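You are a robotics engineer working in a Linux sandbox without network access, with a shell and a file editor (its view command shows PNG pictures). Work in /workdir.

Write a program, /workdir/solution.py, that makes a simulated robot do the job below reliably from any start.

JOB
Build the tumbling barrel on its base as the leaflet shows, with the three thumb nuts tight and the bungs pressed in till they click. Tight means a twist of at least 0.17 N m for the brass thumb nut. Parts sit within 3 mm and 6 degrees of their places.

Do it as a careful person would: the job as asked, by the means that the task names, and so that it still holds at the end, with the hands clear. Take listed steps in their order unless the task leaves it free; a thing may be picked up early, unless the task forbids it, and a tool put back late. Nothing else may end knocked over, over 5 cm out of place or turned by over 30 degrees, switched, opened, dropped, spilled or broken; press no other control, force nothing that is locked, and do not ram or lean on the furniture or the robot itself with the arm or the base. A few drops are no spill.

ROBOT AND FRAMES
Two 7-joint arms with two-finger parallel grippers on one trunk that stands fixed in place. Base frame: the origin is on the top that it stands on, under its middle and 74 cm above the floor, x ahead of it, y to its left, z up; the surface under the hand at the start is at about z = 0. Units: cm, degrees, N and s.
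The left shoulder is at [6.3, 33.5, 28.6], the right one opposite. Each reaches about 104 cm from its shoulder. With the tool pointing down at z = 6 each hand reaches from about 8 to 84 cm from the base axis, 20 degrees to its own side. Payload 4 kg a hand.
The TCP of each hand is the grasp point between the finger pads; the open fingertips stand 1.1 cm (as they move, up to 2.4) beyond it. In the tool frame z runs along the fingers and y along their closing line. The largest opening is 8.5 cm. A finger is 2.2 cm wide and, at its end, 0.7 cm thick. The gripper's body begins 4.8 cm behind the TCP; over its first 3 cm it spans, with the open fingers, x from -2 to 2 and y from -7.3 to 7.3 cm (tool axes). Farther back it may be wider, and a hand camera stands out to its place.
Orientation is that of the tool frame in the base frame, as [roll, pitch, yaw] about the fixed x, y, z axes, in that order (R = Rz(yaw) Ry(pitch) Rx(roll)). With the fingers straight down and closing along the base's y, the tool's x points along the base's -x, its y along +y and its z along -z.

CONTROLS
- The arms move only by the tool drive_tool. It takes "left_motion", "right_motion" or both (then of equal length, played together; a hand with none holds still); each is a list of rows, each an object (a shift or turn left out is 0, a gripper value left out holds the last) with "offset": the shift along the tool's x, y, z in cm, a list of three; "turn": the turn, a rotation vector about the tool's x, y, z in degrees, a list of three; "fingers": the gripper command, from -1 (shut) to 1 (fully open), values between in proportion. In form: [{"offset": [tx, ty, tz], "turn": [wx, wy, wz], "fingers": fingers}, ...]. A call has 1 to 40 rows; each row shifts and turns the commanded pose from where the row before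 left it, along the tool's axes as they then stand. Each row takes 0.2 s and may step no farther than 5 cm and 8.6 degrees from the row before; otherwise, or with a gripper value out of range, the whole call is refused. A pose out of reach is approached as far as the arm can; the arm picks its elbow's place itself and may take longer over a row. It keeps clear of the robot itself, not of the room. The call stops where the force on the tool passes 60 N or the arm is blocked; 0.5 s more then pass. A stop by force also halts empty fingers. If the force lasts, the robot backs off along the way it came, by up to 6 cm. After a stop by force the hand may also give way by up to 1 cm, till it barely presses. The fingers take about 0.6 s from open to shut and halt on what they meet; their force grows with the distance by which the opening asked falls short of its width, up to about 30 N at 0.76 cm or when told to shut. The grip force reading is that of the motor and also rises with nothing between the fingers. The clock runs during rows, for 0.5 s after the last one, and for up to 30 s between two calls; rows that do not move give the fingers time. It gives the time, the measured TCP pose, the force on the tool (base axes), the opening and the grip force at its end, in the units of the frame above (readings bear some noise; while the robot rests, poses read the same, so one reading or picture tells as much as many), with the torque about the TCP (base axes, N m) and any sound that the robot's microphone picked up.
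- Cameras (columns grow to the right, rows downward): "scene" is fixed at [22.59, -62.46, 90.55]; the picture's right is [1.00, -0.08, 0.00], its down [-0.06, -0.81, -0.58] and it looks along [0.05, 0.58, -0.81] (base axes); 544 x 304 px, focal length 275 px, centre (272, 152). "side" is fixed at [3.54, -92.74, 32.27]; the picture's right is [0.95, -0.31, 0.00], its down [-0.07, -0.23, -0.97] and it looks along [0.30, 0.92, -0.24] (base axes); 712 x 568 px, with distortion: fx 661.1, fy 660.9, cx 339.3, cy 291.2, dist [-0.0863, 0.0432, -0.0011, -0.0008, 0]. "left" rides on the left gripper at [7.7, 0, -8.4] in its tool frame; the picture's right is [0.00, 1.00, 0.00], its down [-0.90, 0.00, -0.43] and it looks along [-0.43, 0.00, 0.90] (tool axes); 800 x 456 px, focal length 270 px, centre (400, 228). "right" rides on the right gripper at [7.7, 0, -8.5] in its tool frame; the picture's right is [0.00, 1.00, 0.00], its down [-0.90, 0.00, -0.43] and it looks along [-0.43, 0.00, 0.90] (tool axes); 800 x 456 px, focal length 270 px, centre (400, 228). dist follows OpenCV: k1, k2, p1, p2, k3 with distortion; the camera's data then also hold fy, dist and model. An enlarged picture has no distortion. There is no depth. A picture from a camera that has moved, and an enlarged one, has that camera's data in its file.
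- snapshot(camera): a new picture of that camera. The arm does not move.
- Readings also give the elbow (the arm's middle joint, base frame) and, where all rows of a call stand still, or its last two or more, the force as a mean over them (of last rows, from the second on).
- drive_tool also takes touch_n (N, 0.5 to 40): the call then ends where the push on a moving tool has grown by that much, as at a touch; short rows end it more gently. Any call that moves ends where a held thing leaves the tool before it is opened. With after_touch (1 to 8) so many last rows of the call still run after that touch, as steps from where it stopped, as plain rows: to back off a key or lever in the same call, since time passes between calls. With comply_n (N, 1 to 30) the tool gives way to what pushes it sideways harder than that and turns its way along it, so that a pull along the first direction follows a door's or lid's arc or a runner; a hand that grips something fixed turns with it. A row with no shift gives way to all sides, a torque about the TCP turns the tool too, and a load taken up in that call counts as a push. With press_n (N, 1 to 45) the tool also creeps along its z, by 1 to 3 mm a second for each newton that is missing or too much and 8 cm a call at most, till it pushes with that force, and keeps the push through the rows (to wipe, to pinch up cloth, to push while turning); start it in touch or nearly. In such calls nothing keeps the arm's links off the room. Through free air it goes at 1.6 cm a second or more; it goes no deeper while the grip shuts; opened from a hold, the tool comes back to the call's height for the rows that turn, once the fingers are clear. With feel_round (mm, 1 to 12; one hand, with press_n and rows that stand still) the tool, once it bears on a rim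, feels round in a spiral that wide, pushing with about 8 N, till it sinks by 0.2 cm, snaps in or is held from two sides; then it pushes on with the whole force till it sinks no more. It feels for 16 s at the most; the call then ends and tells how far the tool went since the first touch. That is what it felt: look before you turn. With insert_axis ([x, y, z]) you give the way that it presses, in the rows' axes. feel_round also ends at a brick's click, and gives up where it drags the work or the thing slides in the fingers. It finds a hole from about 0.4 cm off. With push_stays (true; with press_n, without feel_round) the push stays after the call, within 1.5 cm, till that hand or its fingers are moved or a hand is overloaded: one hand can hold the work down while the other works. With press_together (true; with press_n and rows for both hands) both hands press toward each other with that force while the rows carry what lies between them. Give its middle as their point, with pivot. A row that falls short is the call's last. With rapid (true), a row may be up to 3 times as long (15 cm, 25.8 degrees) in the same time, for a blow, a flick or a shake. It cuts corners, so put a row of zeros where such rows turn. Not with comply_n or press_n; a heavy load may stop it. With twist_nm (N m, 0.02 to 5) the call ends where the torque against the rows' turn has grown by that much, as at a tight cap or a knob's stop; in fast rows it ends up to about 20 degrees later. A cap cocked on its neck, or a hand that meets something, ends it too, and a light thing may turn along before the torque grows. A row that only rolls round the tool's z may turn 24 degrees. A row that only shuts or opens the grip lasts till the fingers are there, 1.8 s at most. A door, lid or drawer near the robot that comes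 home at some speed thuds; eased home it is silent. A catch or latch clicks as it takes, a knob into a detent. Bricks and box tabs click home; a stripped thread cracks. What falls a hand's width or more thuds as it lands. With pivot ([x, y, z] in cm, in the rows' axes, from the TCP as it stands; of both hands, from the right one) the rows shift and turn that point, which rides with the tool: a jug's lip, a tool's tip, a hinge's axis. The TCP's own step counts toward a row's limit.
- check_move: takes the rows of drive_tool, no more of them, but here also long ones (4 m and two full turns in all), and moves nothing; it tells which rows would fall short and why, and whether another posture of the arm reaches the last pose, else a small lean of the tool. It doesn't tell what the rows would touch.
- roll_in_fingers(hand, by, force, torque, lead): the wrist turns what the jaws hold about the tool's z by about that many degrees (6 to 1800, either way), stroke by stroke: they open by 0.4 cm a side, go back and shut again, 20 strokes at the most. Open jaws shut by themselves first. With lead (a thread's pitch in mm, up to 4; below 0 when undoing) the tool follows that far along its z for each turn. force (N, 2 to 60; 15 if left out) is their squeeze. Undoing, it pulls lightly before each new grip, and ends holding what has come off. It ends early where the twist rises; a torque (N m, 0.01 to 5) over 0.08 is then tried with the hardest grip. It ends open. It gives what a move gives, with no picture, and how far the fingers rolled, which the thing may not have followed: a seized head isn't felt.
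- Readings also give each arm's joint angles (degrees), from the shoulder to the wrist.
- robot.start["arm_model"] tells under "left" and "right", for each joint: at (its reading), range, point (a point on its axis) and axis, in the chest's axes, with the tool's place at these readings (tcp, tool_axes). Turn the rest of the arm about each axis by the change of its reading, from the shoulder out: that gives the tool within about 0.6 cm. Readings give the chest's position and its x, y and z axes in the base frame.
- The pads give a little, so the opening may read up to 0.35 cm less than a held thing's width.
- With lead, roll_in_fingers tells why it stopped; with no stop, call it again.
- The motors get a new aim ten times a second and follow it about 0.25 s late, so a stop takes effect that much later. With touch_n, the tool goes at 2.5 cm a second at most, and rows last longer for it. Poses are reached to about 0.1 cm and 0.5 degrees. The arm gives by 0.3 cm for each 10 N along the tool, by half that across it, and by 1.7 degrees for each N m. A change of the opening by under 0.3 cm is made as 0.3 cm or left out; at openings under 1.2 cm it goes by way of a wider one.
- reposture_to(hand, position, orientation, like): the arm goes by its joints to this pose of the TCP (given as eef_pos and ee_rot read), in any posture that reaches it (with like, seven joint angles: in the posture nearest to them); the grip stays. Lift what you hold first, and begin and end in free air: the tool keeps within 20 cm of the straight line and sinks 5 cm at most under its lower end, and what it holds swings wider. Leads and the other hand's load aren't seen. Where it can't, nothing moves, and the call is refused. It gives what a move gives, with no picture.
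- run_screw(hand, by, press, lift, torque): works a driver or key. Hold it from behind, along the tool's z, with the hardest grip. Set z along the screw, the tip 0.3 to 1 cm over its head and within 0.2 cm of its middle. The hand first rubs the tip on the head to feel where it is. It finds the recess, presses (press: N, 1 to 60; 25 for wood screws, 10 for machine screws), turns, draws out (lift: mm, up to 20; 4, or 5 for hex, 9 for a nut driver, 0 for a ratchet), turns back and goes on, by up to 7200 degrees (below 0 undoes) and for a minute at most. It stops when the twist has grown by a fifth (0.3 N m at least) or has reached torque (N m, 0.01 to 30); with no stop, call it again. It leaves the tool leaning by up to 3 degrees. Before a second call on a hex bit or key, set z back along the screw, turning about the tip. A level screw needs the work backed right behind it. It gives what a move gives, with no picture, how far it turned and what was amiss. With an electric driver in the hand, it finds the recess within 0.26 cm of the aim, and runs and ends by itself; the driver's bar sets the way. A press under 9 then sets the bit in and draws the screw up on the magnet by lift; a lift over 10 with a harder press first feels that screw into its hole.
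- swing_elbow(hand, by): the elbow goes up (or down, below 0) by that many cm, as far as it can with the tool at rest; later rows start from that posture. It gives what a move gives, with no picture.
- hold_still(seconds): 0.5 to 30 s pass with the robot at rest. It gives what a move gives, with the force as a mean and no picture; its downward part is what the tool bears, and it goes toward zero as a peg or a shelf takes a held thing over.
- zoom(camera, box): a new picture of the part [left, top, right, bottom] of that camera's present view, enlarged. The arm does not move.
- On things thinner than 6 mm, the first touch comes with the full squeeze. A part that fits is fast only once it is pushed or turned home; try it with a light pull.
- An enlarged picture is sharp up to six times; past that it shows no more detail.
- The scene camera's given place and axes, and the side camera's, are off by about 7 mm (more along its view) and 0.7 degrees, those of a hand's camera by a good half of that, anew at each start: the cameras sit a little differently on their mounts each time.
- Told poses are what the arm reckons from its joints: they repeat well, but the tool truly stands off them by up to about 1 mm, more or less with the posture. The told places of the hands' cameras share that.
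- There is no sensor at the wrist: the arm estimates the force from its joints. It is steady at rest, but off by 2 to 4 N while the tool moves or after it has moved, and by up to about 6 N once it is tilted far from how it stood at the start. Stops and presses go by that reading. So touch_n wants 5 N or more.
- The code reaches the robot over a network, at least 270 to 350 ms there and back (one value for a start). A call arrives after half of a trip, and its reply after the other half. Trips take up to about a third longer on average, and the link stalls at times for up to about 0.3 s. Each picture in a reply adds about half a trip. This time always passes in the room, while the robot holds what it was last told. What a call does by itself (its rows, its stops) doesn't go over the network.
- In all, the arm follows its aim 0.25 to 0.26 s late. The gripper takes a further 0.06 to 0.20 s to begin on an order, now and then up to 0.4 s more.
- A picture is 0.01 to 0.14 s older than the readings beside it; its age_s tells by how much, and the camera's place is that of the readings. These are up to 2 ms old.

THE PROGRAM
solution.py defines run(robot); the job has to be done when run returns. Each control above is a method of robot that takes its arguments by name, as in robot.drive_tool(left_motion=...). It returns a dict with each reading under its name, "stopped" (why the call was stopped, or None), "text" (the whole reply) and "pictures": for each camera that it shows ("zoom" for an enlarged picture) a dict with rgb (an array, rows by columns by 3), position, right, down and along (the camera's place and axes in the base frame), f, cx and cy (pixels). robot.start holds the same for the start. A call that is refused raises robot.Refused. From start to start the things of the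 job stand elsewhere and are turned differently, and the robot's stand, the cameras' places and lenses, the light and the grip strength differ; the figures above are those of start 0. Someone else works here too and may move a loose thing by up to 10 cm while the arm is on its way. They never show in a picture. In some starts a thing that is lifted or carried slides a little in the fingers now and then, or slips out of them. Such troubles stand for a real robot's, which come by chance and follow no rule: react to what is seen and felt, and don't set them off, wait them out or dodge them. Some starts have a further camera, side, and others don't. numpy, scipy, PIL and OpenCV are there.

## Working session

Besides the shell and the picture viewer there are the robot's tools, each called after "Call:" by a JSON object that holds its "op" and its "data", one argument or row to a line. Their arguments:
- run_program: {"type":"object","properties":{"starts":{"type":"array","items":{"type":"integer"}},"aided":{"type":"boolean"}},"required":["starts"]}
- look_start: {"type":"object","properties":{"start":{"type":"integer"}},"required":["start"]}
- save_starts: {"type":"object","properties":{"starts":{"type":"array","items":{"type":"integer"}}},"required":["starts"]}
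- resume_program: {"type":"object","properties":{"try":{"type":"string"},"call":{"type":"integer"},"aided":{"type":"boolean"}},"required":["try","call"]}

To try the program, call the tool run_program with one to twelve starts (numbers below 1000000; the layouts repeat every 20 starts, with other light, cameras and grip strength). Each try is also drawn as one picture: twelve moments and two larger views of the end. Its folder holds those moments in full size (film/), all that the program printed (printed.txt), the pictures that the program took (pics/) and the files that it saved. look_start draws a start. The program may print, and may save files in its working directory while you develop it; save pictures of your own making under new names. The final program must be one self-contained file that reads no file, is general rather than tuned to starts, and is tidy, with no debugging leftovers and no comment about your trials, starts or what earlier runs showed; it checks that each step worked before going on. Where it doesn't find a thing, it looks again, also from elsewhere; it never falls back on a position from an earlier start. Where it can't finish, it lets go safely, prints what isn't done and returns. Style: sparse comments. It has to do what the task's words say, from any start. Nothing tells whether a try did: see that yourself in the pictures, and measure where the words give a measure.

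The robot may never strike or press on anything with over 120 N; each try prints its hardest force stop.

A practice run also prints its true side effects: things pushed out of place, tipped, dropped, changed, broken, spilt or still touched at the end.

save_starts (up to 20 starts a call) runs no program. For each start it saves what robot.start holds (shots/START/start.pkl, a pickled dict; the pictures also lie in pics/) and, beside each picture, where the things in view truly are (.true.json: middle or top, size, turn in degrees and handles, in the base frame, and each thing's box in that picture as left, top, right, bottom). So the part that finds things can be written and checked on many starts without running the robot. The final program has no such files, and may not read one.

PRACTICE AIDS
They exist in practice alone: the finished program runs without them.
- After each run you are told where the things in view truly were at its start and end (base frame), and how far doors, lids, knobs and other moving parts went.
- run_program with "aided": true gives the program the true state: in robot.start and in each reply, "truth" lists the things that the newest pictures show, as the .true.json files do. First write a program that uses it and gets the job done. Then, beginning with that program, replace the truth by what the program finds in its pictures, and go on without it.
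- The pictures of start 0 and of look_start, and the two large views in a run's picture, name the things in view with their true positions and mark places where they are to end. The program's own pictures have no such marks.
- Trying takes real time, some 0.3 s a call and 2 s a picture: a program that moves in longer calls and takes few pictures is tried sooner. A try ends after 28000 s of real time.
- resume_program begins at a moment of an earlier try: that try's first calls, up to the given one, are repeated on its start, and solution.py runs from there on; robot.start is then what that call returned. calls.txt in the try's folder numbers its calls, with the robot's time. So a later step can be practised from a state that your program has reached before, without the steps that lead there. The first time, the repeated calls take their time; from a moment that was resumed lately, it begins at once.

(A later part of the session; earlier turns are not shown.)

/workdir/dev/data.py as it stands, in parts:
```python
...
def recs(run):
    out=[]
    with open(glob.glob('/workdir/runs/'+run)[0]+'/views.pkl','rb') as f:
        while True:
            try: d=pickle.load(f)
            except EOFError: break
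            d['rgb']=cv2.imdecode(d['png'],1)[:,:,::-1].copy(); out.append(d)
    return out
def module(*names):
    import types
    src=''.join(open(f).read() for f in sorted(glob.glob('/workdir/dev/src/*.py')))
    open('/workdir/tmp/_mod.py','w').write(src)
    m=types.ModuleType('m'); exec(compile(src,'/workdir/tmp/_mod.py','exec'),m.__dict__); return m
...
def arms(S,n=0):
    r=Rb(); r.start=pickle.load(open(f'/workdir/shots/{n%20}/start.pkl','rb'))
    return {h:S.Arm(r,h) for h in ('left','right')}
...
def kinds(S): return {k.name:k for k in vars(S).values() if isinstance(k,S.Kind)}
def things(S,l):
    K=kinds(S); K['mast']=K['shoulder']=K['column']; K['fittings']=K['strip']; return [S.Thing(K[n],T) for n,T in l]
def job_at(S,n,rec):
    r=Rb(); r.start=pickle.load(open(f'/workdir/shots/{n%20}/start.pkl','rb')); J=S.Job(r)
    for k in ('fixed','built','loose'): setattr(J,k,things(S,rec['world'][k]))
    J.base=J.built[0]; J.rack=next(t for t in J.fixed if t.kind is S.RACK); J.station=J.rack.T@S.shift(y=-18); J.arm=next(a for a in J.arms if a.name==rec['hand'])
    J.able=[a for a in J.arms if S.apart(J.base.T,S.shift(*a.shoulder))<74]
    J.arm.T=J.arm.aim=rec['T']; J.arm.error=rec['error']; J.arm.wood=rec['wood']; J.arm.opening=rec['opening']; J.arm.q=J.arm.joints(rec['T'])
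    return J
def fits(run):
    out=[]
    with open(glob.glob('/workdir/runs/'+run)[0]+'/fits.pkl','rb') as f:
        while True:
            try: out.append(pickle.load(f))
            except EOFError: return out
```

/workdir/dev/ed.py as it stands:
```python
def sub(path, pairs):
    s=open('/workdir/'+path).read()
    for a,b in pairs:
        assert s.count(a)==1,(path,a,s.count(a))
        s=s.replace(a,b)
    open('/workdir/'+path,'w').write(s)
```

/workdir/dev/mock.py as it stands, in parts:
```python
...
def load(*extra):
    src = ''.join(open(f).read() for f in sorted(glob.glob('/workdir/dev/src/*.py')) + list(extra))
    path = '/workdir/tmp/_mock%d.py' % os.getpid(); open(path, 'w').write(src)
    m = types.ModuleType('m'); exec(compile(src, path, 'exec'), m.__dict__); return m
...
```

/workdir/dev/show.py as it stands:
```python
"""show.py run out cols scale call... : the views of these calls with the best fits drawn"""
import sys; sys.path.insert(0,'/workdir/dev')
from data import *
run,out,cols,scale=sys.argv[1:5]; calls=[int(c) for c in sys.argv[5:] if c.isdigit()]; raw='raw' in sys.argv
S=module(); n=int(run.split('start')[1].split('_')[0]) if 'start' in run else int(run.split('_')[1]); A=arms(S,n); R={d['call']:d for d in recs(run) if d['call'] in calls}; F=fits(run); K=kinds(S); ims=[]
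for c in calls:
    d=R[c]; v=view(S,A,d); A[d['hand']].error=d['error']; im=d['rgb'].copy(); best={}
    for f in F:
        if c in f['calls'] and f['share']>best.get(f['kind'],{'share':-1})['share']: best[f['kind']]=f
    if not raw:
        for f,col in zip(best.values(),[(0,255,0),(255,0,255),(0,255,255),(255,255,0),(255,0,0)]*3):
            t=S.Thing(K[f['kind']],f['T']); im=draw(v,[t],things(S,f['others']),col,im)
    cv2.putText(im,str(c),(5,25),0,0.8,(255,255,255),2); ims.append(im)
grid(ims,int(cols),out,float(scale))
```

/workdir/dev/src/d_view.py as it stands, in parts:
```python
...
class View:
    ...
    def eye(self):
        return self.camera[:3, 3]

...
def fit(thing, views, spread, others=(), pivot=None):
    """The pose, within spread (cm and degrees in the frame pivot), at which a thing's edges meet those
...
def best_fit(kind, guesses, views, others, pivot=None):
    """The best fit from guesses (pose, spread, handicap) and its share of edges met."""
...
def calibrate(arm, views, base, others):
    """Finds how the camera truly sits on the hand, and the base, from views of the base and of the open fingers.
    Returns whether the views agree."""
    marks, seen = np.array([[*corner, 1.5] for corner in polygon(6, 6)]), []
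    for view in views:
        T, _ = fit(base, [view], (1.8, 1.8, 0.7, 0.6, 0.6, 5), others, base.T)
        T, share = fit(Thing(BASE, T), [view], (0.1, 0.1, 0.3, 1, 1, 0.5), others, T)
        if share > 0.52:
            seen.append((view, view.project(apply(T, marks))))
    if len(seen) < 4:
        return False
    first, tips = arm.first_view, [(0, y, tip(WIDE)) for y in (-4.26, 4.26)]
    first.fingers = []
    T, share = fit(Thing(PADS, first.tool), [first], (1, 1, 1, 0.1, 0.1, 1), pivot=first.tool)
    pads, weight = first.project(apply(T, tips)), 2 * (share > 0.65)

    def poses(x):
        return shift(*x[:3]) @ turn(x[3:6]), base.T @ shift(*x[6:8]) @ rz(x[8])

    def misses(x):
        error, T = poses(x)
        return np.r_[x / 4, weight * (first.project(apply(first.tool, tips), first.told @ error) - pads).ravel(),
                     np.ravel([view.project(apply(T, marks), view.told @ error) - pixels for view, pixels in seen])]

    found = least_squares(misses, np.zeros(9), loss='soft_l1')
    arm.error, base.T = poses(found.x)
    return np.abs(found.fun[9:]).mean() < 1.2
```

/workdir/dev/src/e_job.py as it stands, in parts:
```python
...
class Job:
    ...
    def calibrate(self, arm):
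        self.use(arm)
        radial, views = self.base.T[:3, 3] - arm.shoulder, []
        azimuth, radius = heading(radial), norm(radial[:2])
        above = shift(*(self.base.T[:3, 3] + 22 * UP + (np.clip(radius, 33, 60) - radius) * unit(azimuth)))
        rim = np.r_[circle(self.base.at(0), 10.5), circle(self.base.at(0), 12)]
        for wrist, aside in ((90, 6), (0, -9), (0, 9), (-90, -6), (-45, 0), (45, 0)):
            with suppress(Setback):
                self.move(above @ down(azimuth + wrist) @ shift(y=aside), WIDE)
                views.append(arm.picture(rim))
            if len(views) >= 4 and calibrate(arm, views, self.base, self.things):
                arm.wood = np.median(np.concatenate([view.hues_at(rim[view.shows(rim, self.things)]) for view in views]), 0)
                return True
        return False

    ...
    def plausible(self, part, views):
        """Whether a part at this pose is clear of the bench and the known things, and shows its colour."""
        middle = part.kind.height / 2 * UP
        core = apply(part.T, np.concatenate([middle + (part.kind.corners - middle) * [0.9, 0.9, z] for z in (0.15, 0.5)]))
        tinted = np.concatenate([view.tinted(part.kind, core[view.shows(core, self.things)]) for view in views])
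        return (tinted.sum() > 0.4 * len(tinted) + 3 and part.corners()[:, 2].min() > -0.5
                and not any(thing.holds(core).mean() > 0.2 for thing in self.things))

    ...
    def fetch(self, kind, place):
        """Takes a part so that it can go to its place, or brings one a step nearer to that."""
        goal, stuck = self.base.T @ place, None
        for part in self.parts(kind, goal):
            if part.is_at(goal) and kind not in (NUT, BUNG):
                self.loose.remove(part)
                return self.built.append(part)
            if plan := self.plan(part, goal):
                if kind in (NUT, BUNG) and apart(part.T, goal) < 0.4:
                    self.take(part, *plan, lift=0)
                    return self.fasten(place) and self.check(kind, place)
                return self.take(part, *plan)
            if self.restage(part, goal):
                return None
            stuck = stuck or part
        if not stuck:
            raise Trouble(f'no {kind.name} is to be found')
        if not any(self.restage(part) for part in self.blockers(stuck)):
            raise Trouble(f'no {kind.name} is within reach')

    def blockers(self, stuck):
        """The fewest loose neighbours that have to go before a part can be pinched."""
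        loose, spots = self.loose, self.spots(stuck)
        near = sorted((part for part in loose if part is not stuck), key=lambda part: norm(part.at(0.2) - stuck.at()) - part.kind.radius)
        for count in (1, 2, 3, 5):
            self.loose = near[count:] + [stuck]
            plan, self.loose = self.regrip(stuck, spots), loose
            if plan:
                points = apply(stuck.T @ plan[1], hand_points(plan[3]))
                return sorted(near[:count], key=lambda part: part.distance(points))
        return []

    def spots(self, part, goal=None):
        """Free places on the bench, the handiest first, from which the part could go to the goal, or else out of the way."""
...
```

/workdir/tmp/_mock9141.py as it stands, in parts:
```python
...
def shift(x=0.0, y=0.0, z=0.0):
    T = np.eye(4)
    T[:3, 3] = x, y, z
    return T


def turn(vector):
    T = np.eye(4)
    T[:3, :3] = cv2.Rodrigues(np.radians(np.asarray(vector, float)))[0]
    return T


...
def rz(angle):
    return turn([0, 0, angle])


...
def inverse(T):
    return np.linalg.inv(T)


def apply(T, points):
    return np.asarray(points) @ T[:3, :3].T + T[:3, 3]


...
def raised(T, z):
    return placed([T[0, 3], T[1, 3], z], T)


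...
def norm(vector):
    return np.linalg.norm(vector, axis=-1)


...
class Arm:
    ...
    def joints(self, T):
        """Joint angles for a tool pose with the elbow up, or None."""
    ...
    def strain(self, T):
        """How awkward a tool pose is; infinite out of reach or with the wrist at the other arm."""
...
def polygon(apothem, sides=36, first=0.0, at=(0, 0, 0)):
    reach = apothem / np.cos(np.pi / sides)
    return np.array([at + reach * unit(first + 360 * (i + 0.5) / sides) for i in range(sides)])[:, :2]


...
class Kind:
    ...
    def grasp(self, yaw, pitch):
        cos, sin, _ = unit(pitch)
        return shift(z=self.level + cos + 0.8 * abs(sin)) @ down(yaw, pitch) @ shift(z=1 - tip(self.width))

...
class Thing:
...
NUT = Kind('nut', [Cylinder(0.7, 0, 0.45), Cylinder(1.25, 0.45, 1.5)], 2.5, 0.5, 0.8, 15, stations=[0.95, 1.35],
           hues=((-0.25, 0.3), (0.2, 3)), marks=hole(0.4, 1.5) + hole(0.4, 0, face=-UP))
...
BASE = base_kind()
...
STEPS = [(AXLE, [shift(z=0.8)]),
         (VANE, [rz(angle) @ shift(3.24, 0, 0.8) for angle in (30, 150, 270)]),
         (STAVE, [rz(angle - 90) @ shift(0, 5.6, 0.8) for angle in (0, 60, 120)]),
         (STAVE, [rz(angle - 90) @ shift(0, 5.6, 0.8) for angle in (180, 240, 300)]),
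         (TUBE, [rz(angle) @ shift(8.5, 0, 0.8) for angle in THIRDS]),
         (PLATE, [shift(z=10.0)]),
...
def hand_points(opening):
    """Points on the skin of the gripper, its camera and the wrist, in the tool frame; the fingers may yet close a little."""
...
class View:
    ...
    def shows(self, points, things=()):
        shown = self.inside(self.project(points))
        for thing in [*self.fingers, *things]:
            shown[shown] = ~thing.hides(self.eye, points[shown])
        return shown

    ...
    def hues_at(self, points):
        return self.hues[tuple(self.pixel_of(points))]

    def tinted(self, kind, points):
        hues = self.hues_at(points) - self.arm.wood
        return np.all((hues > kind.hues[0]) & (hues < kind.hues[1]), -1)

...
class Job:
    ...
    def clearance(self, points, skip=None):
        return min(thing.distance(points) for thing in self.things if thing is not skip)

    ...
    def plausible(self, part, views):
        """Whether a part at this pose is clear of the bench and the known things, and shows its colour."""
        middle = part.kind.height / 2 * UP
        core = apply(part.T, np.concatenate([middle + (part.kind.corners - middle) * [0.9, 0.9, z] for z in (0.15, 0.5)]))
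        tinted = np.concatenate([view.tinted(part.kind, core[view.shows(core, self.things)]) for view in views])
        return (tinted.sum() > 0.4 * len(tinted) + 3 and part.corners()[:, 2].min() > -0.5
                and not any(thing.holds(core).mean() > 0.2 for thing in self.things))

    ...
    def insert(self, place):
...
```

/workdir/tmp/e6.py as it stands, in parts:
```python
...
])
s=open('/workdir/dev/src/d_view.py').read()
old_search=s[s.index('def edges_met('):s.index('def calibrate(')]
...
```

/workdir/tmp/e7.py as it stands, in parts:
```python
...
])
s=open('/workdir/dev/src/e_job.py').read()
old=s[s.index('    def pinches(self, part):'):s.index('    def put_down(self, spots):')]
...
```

```bash
cd /workdir && head -40 runs/033_start104/log.txt | cut -c1-200 | grep -v '^  #'; cat > tmp/a1.py <<'EOF'
import sys; sys.path.insert(0,'/workdir/dev')
from data import *
S=module()
for run,n in (('033_start104',104),('033_start109',109),('033_start118',118)):
    R=recs(run); rec=next(d for d in R if d['tag']=='examine' and sum(k=='nut' for k,_ in d['world']['built'])==1)
    J=job_at(S,n,rec); goal=J.base.T@S.STEPS[6][1][1]
    G=S.NUT.grasp(0,0)
    print(run,goal[:3,3])
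    for arm in J.arms:
        out=[]
        for a in S.NUT.turns:
            T=goal@S.rz(a)@G
            pts=S.apply(T,S.hand_points(3.1))
            out.append((a,round(arm.strain(T),1),round(arm.strain(S.shift(z=S.CARRY-goal[2,3])@T),1),round(J.clearance(pts),2)))
        print(arm.name, out[::3]); print(arm.joints(T), S.norm((T[:3,3]-arm.shoulder*[1,-1,1])[:2]), arm.limit)
EOF
python3 tmp/a1.py
```

```text
> survey  cpu 1
> calibrate right cpu 4
  error [-0.25 -0.08 -0.07] [-0.21  0.18  0.12] base [ 31.41 -25.04   0.  ] yaw 0.0 lean 0.0 [0.24 0.35] True
> calibrate left cpu 6
  error [0. 0. 0.] [0. 0. 0.] base [ 31.41 -25.04   0.  ] yaw 0.0 lean 0.0 None False
> measure_rack cpu 11
    fit [37, 39] measure_rack stocked rack 0.70 [31.43 -7.03 -0.04] yaw -0.1 lean 0.1 moved [-0.07 -0.03 -0.04] 
    best [7, 9, 13] survey leaflet 0.76 [0.47 0.76 0.76] [ 47.26 -20.58  -0.07] yaw -0.2 lean 90.0 moved [ 0.35  7.47 -0.02] 
  loose [('plate', [18.5, -51.8]), ('nut', [52.6, -58.2]), ('nut', [44.1, -59.4]), ('bung', [60.0, -65.4]), ('bung', [31.5, -68.7])]
===== mount axle [0.  0.  0.8] yaw 0.0 lean 0.0 cpu 13
> take axle [38.94  2.46  0.54] yaw 89.9 lean 0.1 right [ 0.    0.   10.93] yaw -60.0 lean 180.0   cpu 13
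    best [42] take axle 0.75 [0.75 0.75] [38.97  2.47  0.54] yaw 90.0 lean 0.1 moved [ 0.03  0.01 -0.  ] ERR [-0.02 -0.02 -0.06] tilt 0
    best [44] take axle 0.72 [0.72 0.77] [38.88  2.4   0.54] yaw 90.1 lean 0.0 moved [-0.09 -0.07  0.  ] ERR [-0.13 -0.1  -0.06] tilt 0
033_start104 [ 24.14 -29.23  11.62]
right [(0, inf, np.float64(4.2), np.float64(0.46)), (45, inf, np.float64(0.9), np.float64(0.46)), (90, inf, np.float64(0.0), np.float64(0.46)), (135, inf, np.float64(0.0), np.float64(0.46)), (180, inf, np.float64(0.0), np.float64(0.46)), (225, inf, np.float64(0.0), np.float64(0.46)), (270, inf, np.float64(0.5), np.float64(0.46)), (315, inf, np.float64(3.3), np.float64(0.46))]
[  12.16   -0.36   -0.    143.53    0.34   36.93 -177.55] 64.81286023568825 [175. 126. 175. 145. 175. 117. 175.]
left [(0, np.float64(0.0), np.float64(0.4), np.float64(0.46)), (45, np.float64(0.0), np.float64(0.4), np.float64(0.46)), (90, np.float64(0.0), np.float64(0.4), np.float64(0.46)), (135, np.float64(0.0), np.float64(0.4), np.float64(0.46)), (180, np.float64(0.3), np.float64(0.8), np.float64(0.46)), (225, np.float64(2.9), np.float64(3.4), np.float64(0.46)), (270, np.float64(4.7), np.float64(5.1), np.float64(0.46)), (315, np.float64(1.1), np.float64(1.5), np.float64(0.46))]
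[73.69 54.35  0.   49.66 -0.12 75.79 91.46] 18.517505869437716 [175. 126. 175. 145. 175. 117. 175.]
033_start109 [ 24.14 -29.16  11.62]
right [(0, inf, np.float64(4.2), np.float64(0.47)), (45, inf, np.float64(0.8), np.float64(0.47)), (90, inf, np.float64(0.0), np.float64(0.47)), (135, inf, np.float64(0.0), np.float64(0.47)), (180, inf, np.float64(0.0), np.float64(0.47)), (225, inf, np.float64(0.0), np.float64(0.47)), (270, inf, np.float64(0.5), np.float64(0.47)), (315, inf, np.float64(3.4), np.float64(0.47))]
[  11.6    -0.26   -0.    143.4    -0.27   37.09 -176.51] 64.74091080959434 [175. 126. 175. 145. 175. 117. 175.]
left [(0, np.float64(0.0), np.float64(0.5), np.float64(0.47)), (45, np.float64(0.0), np.float64(0.5), np.float64(0.47)), (90, np.float64(0.0), np.float64(0.5), np.float64(0.47)), (135, np.float64(0.0), np.float64(0.5), np.float64(0.47)), (180, np.float64(0.4), np.float64(0.9), np.float64(0.47)), (225, np.float64(2.9), np.float64(3.4), np.float64(0.47)), (270, np.float64(4.7), np.float64(5.2), np.float64(0.47)), (315, np.float64(1.1), np.float64(1.6), np.float64(0.47))]
[73.63 54.68  0.   48.95 -0.22 76.55 91.55] 18.55017860823261 [175. 126. 175. 145. 175. 117. 175.]
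033_start118 [ 24.18 -29.2   11.64]
right [(0, inf, np.float64(4.2), np.float64(0.5)), (45, inf, np.float64(0.9), np.float64(0.5)), (90, inf, np.float64(0.0), np.float64(0.5)), (135, inf, np.float64(0.0), np.float64(0.5)), (180, inf, np.float64(0.0), np.float64(0.5)), (225, inf, np.float64(0.0), np.float64(0.5)), (270, inf, np.float64(0.5), np.float64(0.5)), (315, inf, np.float64(3.3), np.float64(0.5))]
[  11.88   -0.16   -0.    143.28   -0.     37.15 -177.22] 64.8356788438958 [175. 126. 175. 145. 175. 117. 175.]
left [(0, np.float64(0.0), np.float64(0.5), np.float64(0.5)), (45, np.float64(0.0), np.float64(0.5), np.float64(0.5)), (90, np.float64(0.0), np.float64(0.5), np.float64(0.5)), (135, np.float64(0.0), np.float64(0.5), np.float64(0.5)), (180, np.float64(0.3), np.float64(0.8), np.float64(0.5)), (225, np.float64(2.9), np.float64(3.4), np.float64(0.5)), (270, np.float64(4.7), np.float64(5.2), np.float64(0.5)), (315, np.float64(1.1), np.float64(1.6), np.float64(0.5))]
[73.55 54.51  0.   49.29 -0.28 76.23 91.85] 18.584228632515245 [175. 126. 175. 145. 175. 117. 175.]
```

```bash
cd /workdir && sed -n '/calibrate left/,/measure_rack/p' runs/033_start104/log.txt | cut -c1-220; python3 - <<'EOF'
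import sys; sys.path.insert(0,'/workdir/dev')
from data import *
F=[f for f in fits('033_start104') if f['tag']=='calibrate']
for f in F: print(f['calls'],f['kind'],'%.2f'%f['share'],f['T'][:3,3])
print([ (d['call'],d['hand']) for d in recs('033_start104') if d['tag']=='calibrate'])
EOF
```

```text
> calibrate left cpu 6
  #22 57 r drive 15  [ 31.18 -69.01  35.52] [-179.9    0.   -55.3] F [0.8 1.  3. ] op 8.53 q [-44  17  16  77  -5  86   4]  
  #23 66 l drive 36  [ 32.38 -27.48  21.98] [-180.     0.    23.5] F [-0.6 -0.4 -0.9] op 8.53 q [ 62  56 -17  34  14  91 -95]  
  #25 70 l drive 14  [ 38.33 -18.39  21.98] [179.9  -0.2 -66.6] F [-1.1 -0.7  0.2] op 8.53 q [ 44  49 -36  54  26  83  -6]  
  #27 73 l drive 7  [ 21.77 -25.64  22.01] [180.   -0.1 -66.5] F [-0.4  0.2 -2. ] op 8.53 q [ 62  49 -34  54  25  83 -22]  
  #29 77 l drive 14  [ 32.47 -27.5   21.96] [-179.9   -0.2 -156.1] F [-1.6 -0.5 -0.8] op 8.53 q [ 56  60 -47  33  40  95  77]  
  #31 82 l drive 8  [ 30.09 -21.98  21.98] [-179.9    0.2 -111.3] F [-0.8 -1.  -0.5] op 8.53 q [ 50  50 -43  56  32  84  27]  
  #33 87 l drive 14  [ 30.06 -22.03  21.99] [-179.9    0.   -21.4] F [-1.2 -0.7  0.1] op 8.53 q [ 56  46 -24  56  17  81 -55]  
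  error [0. 0. 0.] [0. 0. 0.] base [ 31.41 -25.04   0.  ] yaw 0.0 lean 0.0 None False
> measure_rack cpu 11
[15] base 0.77 [ 31.56 -25.02  -0.09]
[15] base 0.90 [ 31.52 -25.02  -0.05]
[17] base 0.82 [ 31.46 -25.22  -0.17]
[17] base 0.86 [ 31.48 -25.21  -0.15]
[19] base 0.84 [ 31.42 -25.14  -0.13]
[19] base 0.85 [ 31.4  -25.13  -0.15]
[21] base 0.82 [ 31.22 -25.07  -0.19]
[21] base 0.85 [ 31.24 -25.08  -0.16]
[0] pads 0.90 [ 47.26 -45.38  30.19]
[24] base 0.45 [ 31.48 -25.04  -1.09]
[24] base 0.00 [ 31.48 -25.04  -1.09]
[26] base 0.79 [ 31.38 -25.27  -1.14]
[26] base 0.91 [ 31.38 -25.27  -1.22]
[28] base 0.47 [ 31.36 -25.11  -1.31]
[28] base 0.00 [ 31.36 -25.11  -1.31]
[30] base 0.75 [ 31.27 -25.28  -1.29]
[30] base 0.98 [ 31.27 -25.26  -1.33]
[24] base 0.45 [ 31.48 -25.04  -1.09]
[24] base 0.00 [ 31.48 -25.04  -1.09]
[26] base 0.79 [ 31.38 -25.27  -1.14]
[26] base 0.91 [ 31.38 -25.27  -1.22]
[28] base 0.47 [ 31.36 -25.11  -1.31]
[28] base 0.00 [ 31.36 -25.11  -1.31]
[30] base 0.75 [ 31.27 -25.28  -1.29]
[30] base 0.98 [ 31.27 -25.26  -1.33]
[32] base 0.79 [ 31.37 -25.24  -1.34]
[32] base 0.99 [ 31.36 -25.24  -1.34]
[24] base 0.45 [ 31.48 -25.04  -1.09]
[24] base 0.00 [ 31.48 -25.04  -1.09]
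[26] base 0.79 [ 31.38 -25.27  -1.14]
[26] base 0.91 [ 31.38 -25.27  -1.22]
[28] base 0.47 [ 31.36 -25.11  -1.31]
[28] base 0.00 [ 31.36 -25.11  -1.31]
[30] base 0.75 [ 31.27 -25.28  -1.29]
[30] base 0.98 [ 31.27 -25.26  -1.33]
[32] base 0.79 [ 31.37 -25.24  -1.34]
[32] base 0.99 [ 31.36 -25.24  -1.34]
[34] base 0.78 [ 31.38 -25.1   -1.31]
[34] base 0.00 [ 31.38 -25.1   -1.31]
[(15, 'right'), (17, 'right'), (19, 'right'), (21, 'right'), (24, 'left'), (26, 'left'), (28, 'left'), (30, 'left'), (32, 'left'), (34, 'left')]
```

```bash
cd /workdir && grep -h '^  error' runs/0[23]*/log.txt | sed 's/base.*lean//' | sort -u | awk '{print}' | cut -c1-100 | python3 -c "
import sys,re,numpy as np
E=[]
for l in sys.stdin:
    v=[float(x) for x in re.findall(r'-?\d+\.\d*',l)]
    if 'True' in l: E.append(v[:6])
    else: print(l)
E=np.array(E); print(len(E),E.mean(0),E.std(0),abs(E).max(0))
print(np.sort(E[:,2]))
"
```

```text
  error [ 0.04 -0.14  0.44] [-0.12 -0.01 -0.23]  0.0 [0.24 0.35] ['right', 'left']

  error [ 0.11 -0.39 -0.63] [-0.02 -0.6  -0.39]  0.0 [0.31 0.35] ['right']

  error [ 0.14 -0.59  0.07] [-0.04  0.1   0.07]  0.0 [0.25 0.38] ['right', 'left']

  error [ 0.3  -0.64  0.29] [-0.39  0.48 -0.03]  0.0 [0.32 0.41] ['right']

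  error [ 0.32  0.04 -0.22] [-0.13 -0.55  0.18]  0.0 [0.3 0.4] ['right', 'left']

  error [ 0.35 -0.15 -0.59] [-0.44  0.24  0.23]  0.0 [0.29 0.39] ['right']

  error [ 0.39 -0.19 -0.63] [-0.01  0.25 -0.89]  0.0 [0.27 0.4 ] ['right', 'left']

  error [-0.04 -0.09 -0.21] [-0.28 -0.17  0.06]  0.0 [0.26 0.36] ['right']

  error [-0.05 -0.01  0.76] [-0.36  0.15  0.09]  0.0 [0.24 0.32] ['right', 'left']

  error [-0.08 -0.26  0.5 ] [-0.13  0.2  -0.46]  0.0 [0.28 0.34] ['right', 'left']

  error [-0.17  0.01  0.07] [-0.37 -0.01 -0.13]  0.0 [0.34 0.44] ['right']

  error [-0.27  0.23 -0.68] [-0.17  0.15  0.06]  0.0 [0.25 0.32] ['right', 'left']

  error [-0.3   0.13  0.75] [-0.28 -0.2   0.17]  0.0 [0.3  0.39] ['right', 'left']

  error [-0.36  0.01 -0.41] [-0.16  0.23  0.04]  0.0 [0.25 0.36] ['right', 'left']

  error [-0.36 -0.11 -0.03] [ 0.01 -0.11 -0.26]  0.0 [0.26 0.37] ['right']

  error [-0.41  0.33  0.49] [-0.35  0.13  0.28]  0.0 [0.3 0.4] ['right', 'left']

  error [-0.41 -0.23 -0.46] [-0.44 -0.21 -0.13]  0.0 [0.22 0.31] ['right']

  error [-0.44 -0.24  0.14] [-0.32  0.69  0.04]  0.0 [0.21 0.29] ['right']

  error [0. 0. 0.] [0. 0. 0.]  0.0 None False

  error [0.07 0.07 0.03] [-0.22 -0.16  0.33]  0.0 [0.27 0.34] ['right']

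  error [0.16 0.38 0.15] [-0.13 -0.08  0.07]  0.0 [0.27 0.43] ['right']

  error [0.25 0.18 0.08] [-0.15 -0.33 -0.11]  0.0 [0.3 0.4] ['right']

64 [ 0.02078125 -0.065      -0.07734375 -0.17       -0.00953125  0.01609375] [0.24743878 0.2194382  0.43982682 0.24230018 0.25436459 0.22635438] [0.71 0.47 1.   0.74 0.95 0.79]
[-1.   -0.99 -0.89 -0.87 -0.84 -0.76 -0.7  -0.67 -0.67 -0.59 -0.5  -0.45
 -0.44 -0.41 -0.4  -0.4  -0.4  -0.4  -0.35 -0.32 -0.26 -0.21 -0.2  -0.2
 -0.2  -0.17 -0.15 -0.14 -0.12 -0.08 -0.07 -0.04 -0.03 -0.03  0.    0.07
  0.11  0.11  0.12  0.13  0.13  0.14  0.14  0.15  0.15  0.17  0.18  0.18
  0.2   0.2   0.2   0.21  0.27  0.3   0.32  0.4   0.47  0.51  0.6   0.61
  0.72  0.73  0.73  0.75]
```

```bash
cd /workdir && python3 - <<'EOF'
import sys; sys.path.insert(0,'dev')
from ed import sub
sub('dev/src/d_view.py',[
("""    marks, seen = np.array([[*corner, 1.5] for corner in polygon(6, 6)]), []
    for view in views:
        T, _ = fit(base, [view], (1.8, 1.8, 0.7, 0.6, 0.6, 5), others, base.T)
""","""    marks, seen = np.array([[*corner, 1.5] for corner in polygon(6, 6)]), []
    for view in views:
        T, _ = best_fit(BASE, [(shift(z=z) @ base.T, (1.8, 1.8, 0.7, 0.6, 0.6, 5), 0) for z in (0, -1.1, 1.1)], [view], others, base.T)
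"""),
("(1, 1, 1, 0.1, 0.1, 1), pivot=first.tool)","(1.2, 1.2, 1.7, 0.1, 0.1, 1), pivot=first.tool)"),
])
sub('dev/src/e_job.py',[("calibrate(arm, views, self.base, self.things)","calibrate(arm, views, self.base, self.fixed + self.loose)")])
EOF
grep -n "sunk" dev/src/d_view.py
```

```text
200:        sunk = max(0, -0.25 - apply(T, kind.corners)[:, 2].min())
201:        fits.append((T, share, share - handicap - 3 * sunk))
```

```bash
cd /workdir && python3 - <<'EOF'
import sys; sys.path.insert(0,'dev')
from ed import sub
sub('dev/src/d_view.py',[
("""        T, _ = best_fit(BASE, [(shift(z=z) @ base.T, (1.8, 1.8, 0.7, 0.6, 0.6, 5), 0) for z in (0, -1.1, 1.1)], [view], others, base.T)
""","""        T, _ = max((fit(Thing(BASE, raised(base.T, z)), [view], (1.8, 1.8, 0.7, 0.6, 0.6, 5), others, base.T) for z in (0, -1.1, 1.1)),
                   key=lambda found: found[1])
"""),
])
EOF
cat > dev/c2.py <<'EOF'
"""Calibration offline, with an added mount error."""
import sys; sys.path.insert(0,'/workdir/dev')
from data import *
import time
S=module(); rng=np.random.default_rng(1)
for run in sorted(glob.glob('/workdir/runs/033_*'))+sorted(glob.glob('/workdir/runs/030_*'))[:6]:
    run=run.split('/')[-1]; n=int(run.split('start')[1])
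    R=[]
    with open(f'/workdir/runs/{run}/views.pkl','rb') as f:
        for i in range(24):
            d=pickle.load(f); d['rgb']=cv2.imdecode(d['png'],1)[:,:,::-1].copy(); R.append(d)
    for hand in ('right','left'):
        C=[d for d in R if d['tag']=='calibrate' and d['hand']==hand]
        if not C: continue
        res=[]
        for k in range(3):
            A=arms(S,n); arm=A[hand]; first=[d for d in R if d['hand']==hand][0]
            arm.first_view=view(S,A,first); V=[view(S,A,d) for d in C]
            E=np.eye(4)
            if k:
                want=S.shift(*rng.choice([-1,1],2)*0.6,(-1)**k*1.6)@S.turn(rng.choice([-1,1],3)*0.6); E=e0@S.inverse(want)
            for v in V+[arm.first_view]: v.told=v.told@E
            W=C[0]['world']; base=things(S,W['built'])[0]; t=time.time()
            ok=S.calibrate(arm,V,base,things(S,W['fixed']+W['loose']))
            if not k: e0=arm.error; res.append((ok,e0[:3,3],round(time.time()-t,1)))
            else: res.append((ok,(E@arm.error)[:3,3]-e0[:3,3]))
        print(run,hand,len(C),*[x for r in res for x in r],flush=True)
EOF
OMP_NUM_THREADS=1 python3 dev/c2.py
```

```text
033_start101 right 4 True [ 0.04 -0.16 -0.56] 3.1 True [-0.01  0.02  0.  ] True [0.01 0.02 0.  ]
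033_start101 left 4 True [ 0.1  -0.29  0.61] 2.4 True [-0.    0.   -0.03] True [-0.02 -0.   -0.03]
033_start102 right 4 True [-0.01 -0.28  0.28] 2.5 True [ 0.03  0.03 -0.01] True [ 0.   -0.05 -0.01]
033_start104 right 4 True [-0.24 -0.07 -0.08] 2.7 True [0.02 0.02 0.02] True [-0.   -0.01 -0.  ]
033_start104 left 6 True [ 0.57  0.14 -1.19] 4.2 True [ 0.06  0.08 -0.02] True [-0.01  0.04 -0.  ]
033_start105 right 4 True [-0.09 -0.46  0.14] 2.4 True [-0.01 -0.03 -0.  ] True [ 0.01 -0.02 -0.  ]
033_start105 left 4 True [-0.22 -0.46  0.19] 2.8 True [ 0.05  0.19 -0.02] True [ 0.01  0.02 -0.  ]
033_start109 right 4 True [ 0.06 -0.19 -0.37] 2.7 True [ 0.   -0.04 -0.  ] True [ 0.02 -0.03 -0.  ]
033_start109 left 4 True [ 0.32 -0.11 -1.06] 2.8 True [-0.    0.01  0.  ] True [-0.   -0.03 -0.01]
033_start113 right 4 True [ 0.2  -0.17  0.33] 2.8 True [-0.    0.02  0.01] True [ 0.01 -0.03 -0.01]
033_start113 left 4 True [ 0.06 -0.27  0.2 ] 3.0 True [-0.01  0.02  0.01] True [0.02 0.07 0.01]
033_start116 right 4 True [-0.31 -0.41 -0.02] 3.0 True [-0.02 -0.01  0.  ] True [0.01 0.02 0.  ]
033_start116 left 4 True [ 0.19  0.01 -0.12] 2.8 True [0.   0.01 0.  ] True [0.   0.01 0.  ]
033_start118 right 4 True [-0.    0.26 -1.  ] 2.8 True [0.01 0.   0.  ] True [-0.01  0.05  0.  ]
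033_start118 left 4 True [-0.17 -0.31  0.12] 3.0 True [ 0.01 -0.01  0.  ] True [-0.   -0.01 -0.  ]
030_start60 right 4 True [ 0.   -0.05 -0.22] 3.1 True [-0.01  0.    0.  ] True [0.   0.03 0.  ]
030_start60 left 4 True [-0.34  0.12  0.74] 2.7 True [0.01 0.1  0.01] True [-0.02 -0.01 -0.  ]
030_start63 right 4 True [ 0.03 -0.22 -0.73] 2.9 True [-0.02  0.02  0.01] True [-0.02 -0.05  0.  ]
030_start63 left 4 True [0.03 0.11 0.73] 3.0 True [0.01 0.02 0.01] True [-0.   -0.02 -0.01]
030_start70 right 4 True [ 0.42 -0.1  -0.9 ] 2.8 True [0.01 0.02 0.  ] True [ 0.   -0.02 -0.  ]
030_start70 left 4 True [-0.16  0.    0.12] 3.1 True [ 0.   -0.02 -0.  ] True [0.   0.02 0.  ]
030_start71 right 4 True [-0.12 -0.04 -0.13] 2.9 True [-0.01  0.02  0.  ] True [0.02 0.02 0.  ]
030_start71 left 4 True [ 0.04 -0.2  -0.8 ] 2.7 True [ 0.01 -0.01 -0.  ] True [0.01 0.03 0.  ]
030_start72 right 4 True [ 0.16 -0.14  0.19] 2.7 True [-0.01  0.01  0.01] True [ 0.01 -0.03  0.  ]
030_start72 left 4 True [-0.3  -0.02  0.21] 3.1 True [-0.01 -0.01  0.  ] True [ 0.01 -0.   -0.01]
030_start73 right 4 True [-0.11 -0.43  0.51] 2.9 True [-0.05  0.02 -0.01] True [-0.05  0.01 -0.01]
030_start73 left 4 True [-0.02 -0.13  0.2 ] 2.9 True [-0.01  0.03  0.01] True [0.   0.03 0.01]
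```

```bash
cd /workdir && cat > tmp/a2.py <<'EOF'
import sys; sys.path.insert(0,'/workdir/dev')
from data import *
S=module()
# plausible() on all final examine fits with a high share
for run in sorted(glob.glob('/workdir/runs/033_*')):
    run=run.split('/')[-1]; n=int(run.split('start')[1]); R={d['call']:d for d in recs(run)}; K=kinds(S); best={}
    for f in fits(run):
        if f['tag']=='examine' and f['share']>best.get(tuple(f['calls']),{'share':0.55})['share']: best[tuple(f['calls'])]=f
    for calls,f in best.items():
        J=job_at(S,n,R[calls[-1]]); A={a.name:a for a in J.arms}; V=[]
        for c in calls:
            d=R[c]; A[d['hand']].error=d['error']; A[d['hand']].wood=d['wood']; V.append(view(S,A,d))
        part=S.Thing(K[f['kind']],f['T']); middle=part.kind.height/2*S.UP
        core=S.apply(part.T,np.concatenate([middle+(part.kind.corners-middle)*[0.9,0.9,z] for z in (0.15,0.5)]))
        t=np.concatenate([v.tinted(part.kind,core[v.shows(core,J.things)]) for v in V])
        if t.mean()<0.7 or not J.plausible(part,V): print(run,calls,f['kind'],'%.2f'%f['share'],'tint %.2f'%t.mean(),len(t),J.plausible(part,V), np.median(np.concatenate([v.hues_at(core)-v.arm.wood for v in V]),0))
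EOF
OMP_NUM_THREADS=1 python3 tmp/a2.py; python3 dev/show.py 033_start104 a.png 2 0.7 398 400 raw
```

```text
033_start101 (387, 389) nut 0.75 tint 0.67 576 True [0.04 0.65]
033_start101 (436, 438) nut 0.71 tint 0.49 576 True [-0.01  0.58]
033_start102 (348, 350) nut 0.74 tint 0.69 576 True [0.05 0.68]
033_start102 (378, 380) nut 0.76 tint 0.51 576 True [-0.02  0.67]
033_start104 (334, 336) nut 0.76 tint 0.43 576 True [-0.12  0.41]
033_start104 (366, 368) nut 0.75 tint 0.52 576 True [-0.05  0.42]
033_start104 (372, 374) nut 0.75 tint 0.55 576 True [0.03 0.64]
033_start104 (398, 400) nut 0.75 tint 0.33 576 False [-0.24 -0.02]
033_start104 (398, 400, 402) nut 0.71 tint 0.42 864 True [-0.04  0.45]
033_start104 (424, 426) nut 0.75 tint 0.33 576 False [-0.22  0.02]
033_start104 (424, 426, 428) nut 0.69 tint 0.43 864 True [-0.04  0.45]
033_start104 (469, 471) nut 0.75 tint 0.51 576 True [0.02 0.66]
033_start104 (550, 552) nut 0.73 tint 0.49 576 True [0.02 0.65]
033_start105 (337, 339) nut 0.66 tint 0.66 576 True [0.05 0.75]
033_start113 (326, 328) nut 0.72 tint 0.49 576 True [0.03 0.67]
033_start116 (319, 321) nut 0.77 tint 0.60 576 True [0.05 0.73]
033_start116 (382, 384) nut 0.74 tint 0.55 576 True [0.1  0.72]
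033_start116 (401, 403) nut 0.74 tint 0.66 576 True [0.01 0.67]
033_start118 (333, 335) nut 0.74 tint 0.61 576 True [-0.04  0.5 ]
033_start118 (363, 365) nut 0.74 tint 0.49 576 True [0.2  0.78]
033_start118 (404, 406) nut 0.75 tint 0.52 576 True [0.03 0.68]
```

View /workdir/tmp/a.png

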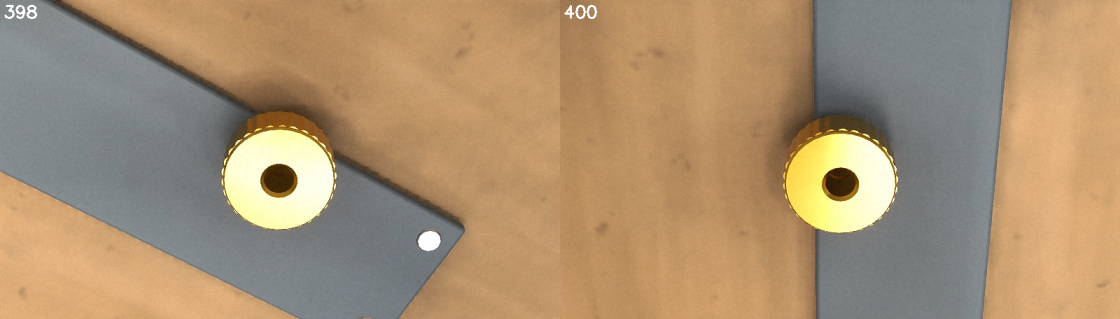

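```bash
cd /workdir && python3 - <<'EOF'
import sys; sys.path.insert(0,'dev')
from ed import sub
sub('dev/src/e_job.py',[
("tinted.sum() > 0.4 * len(tinted) + 3","tinted.sum() > (0.15 if part.kind is NUT else 0.4) * len(tinted) + 3"),
("for part in self.blockers(stuck)):","for part in self.blockers(stuck, goal)):"),
("def blockers(self, stuck):","def blockers(self, stuck, goal):"),
("loose, spots = self.loose, self.spots(stuck)","loose, spots = self.loose, self.spots(stuck, goal)"),
])
EOF
cat dev/x8.py dev/x9.py; ls runs | tr '\n' ' '
```

```text
def run(robot):
    def drive(rows, **k):
        return robot.drive_tool(right_motion=rows, **k)
    def show(tag, r):
        print(tag, 'yaw %.2f' % r['right_ee_rot'][2], np.round(r['right_eef_pos'], 2), 'tq', r['right_torque'][2], r['right_opening'], r['right_grip_force'], r.get('stopped') or '', r.get('heard') or '', r.get('fingers rolled', ''))
    show('open', drive([{}, {}, {}]))
    for s in (1, 1, 1, 1, -1, -1, -1, -1):
        show('air %d' % s, drive([{'turn': [0, 0, 2.0 * s]}, {}, {}]))
    robot.snapshot(camera='right')
    show('shut', drive([{'fingers': -1}, {}, {}]))
    for i in range(10):
        show('do', drive([{'turn': [0, 0, 1.0]}, {}, {}]))
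    drive([{'fingers': -0.1}, {}, {}])
    drive([{'turn': [0, 0, -5.0]}] * 2)
    robot.snapshot(camera='right')
    for tq in (0.25, 0.3, 0.4):
        r = robot.roll_in_fingers(hand='right', by=90, force=15, torque=tq, lead=1.0)
        show('roll %s' % tq, r)
        robot.snapshot(camera='right')

def run(robot):
    def drive(rows, **k):
        return robot.drive_tool(left_motion=rows, **k)
    def show(tag, r):
        print(tag, np.round(r['left_eef_pos'], 2), r['left_ee_rot'], 'F', r['left_ft_force'], r['left_opening'], r['left_grip_force'], (r.get('stopped') or '')[:60], r.get('heard') or '')
        return r
    def R(r): return Rotation.from_euler('xyz', r['left_ee_rot'], degrees=True).as_matrix()
    r = show('start', drive([{}, {}, {}]))
    up = R(r)[2]
    for press, to in ((10, -1), (20, -1), (35, -1), (20, 6.55 / 4.26 - 1)):
        show('near', drive([{'fingers': 7.3 / 4.26 - 1}, {}, {}]))
        show('press %d' % press, drive([{}] * 10, press_n=press, insert_axis=(-up).tolist()))
        show(' shut', drive([{'fingers': to}, {}, {}], press_n=press, insert_axis=(-up).tolist()))
        for i in range(4):
            r = show('  lift', drive([{'offset': (0.25 * up).tolist()}] * 2))
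        robot.snapshot(camera='left')
        if r['left_opening'] > 6:
            show('  wait', robot.hold_still(seconds=5))
        show('  open', drive([{'fingers': 7.8 / 4.26 - 1}, {}, {}]) if r['left_opening'] < 6 else drive([{}]))
        r = show('  back', drive([{'offset': (-(r['left_eef_pos'][2] - 2.0) / 5 * up).tolist()}] * 5))
        drive([{'fingers': 7.8 / 4.26 - 1}, {}, {}])
002_start0 003_start0 004_start0 005_start14 006_start0 007_start0 008_start14 009_start14 010_start14 011_start14 012_start14 013_start14 014_start20 014_start21 014_start22 014_start23 014_start24 014_start25 014_start26 014_start27 014_start28 014_start29 014_start30 014_start31 015_start32 015_start33 015_start34 015_start35 015_start36 015_start37 015_start38 015_start39 016_start40 016_start41 016_start42 016_start43 016_start44 016_start45 016_start46 016_start47 016_start48 016_start49 016_start50 016_start51 017_start43 017_start48 017_start50 017_start52 017_start53 017_start54 017_start55 017_start56 018_start43 018_start48 018_start52 018_start53 019_start0 020_start51 020_start54 020_start55 020_start56 021_start51 021_start54 021_start55 021_start56 022_start55 023_start55 024_start57 024_start58 024_start59 024_start60 024_start62 024_start63 024_start67 024_start68 025_start63 026_start59 027_start58 027_start59 027_start60 027_start62 027_start63 027_start64 027_start67 027_start69 028_start64 029_start64 030_start60 030_start63 030_start70 030_start71 030_start72 030_start73 030_start74 030_start75 030_start76 030_start77 031_start72 032_start80 032_start81 032_start83 032_start84 032_start85 032_start86 032_start87 032_start88 033_start101 033_start102 033_start104 033_start105 033_start109 033_start113 033_start116 033_start118 mock_0 mock_1 mock_10 mock_11 mock_13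 mock_14 mock_16 mock_2 mock_3 mock_4 mock_5 mock_7 mock_9 
```

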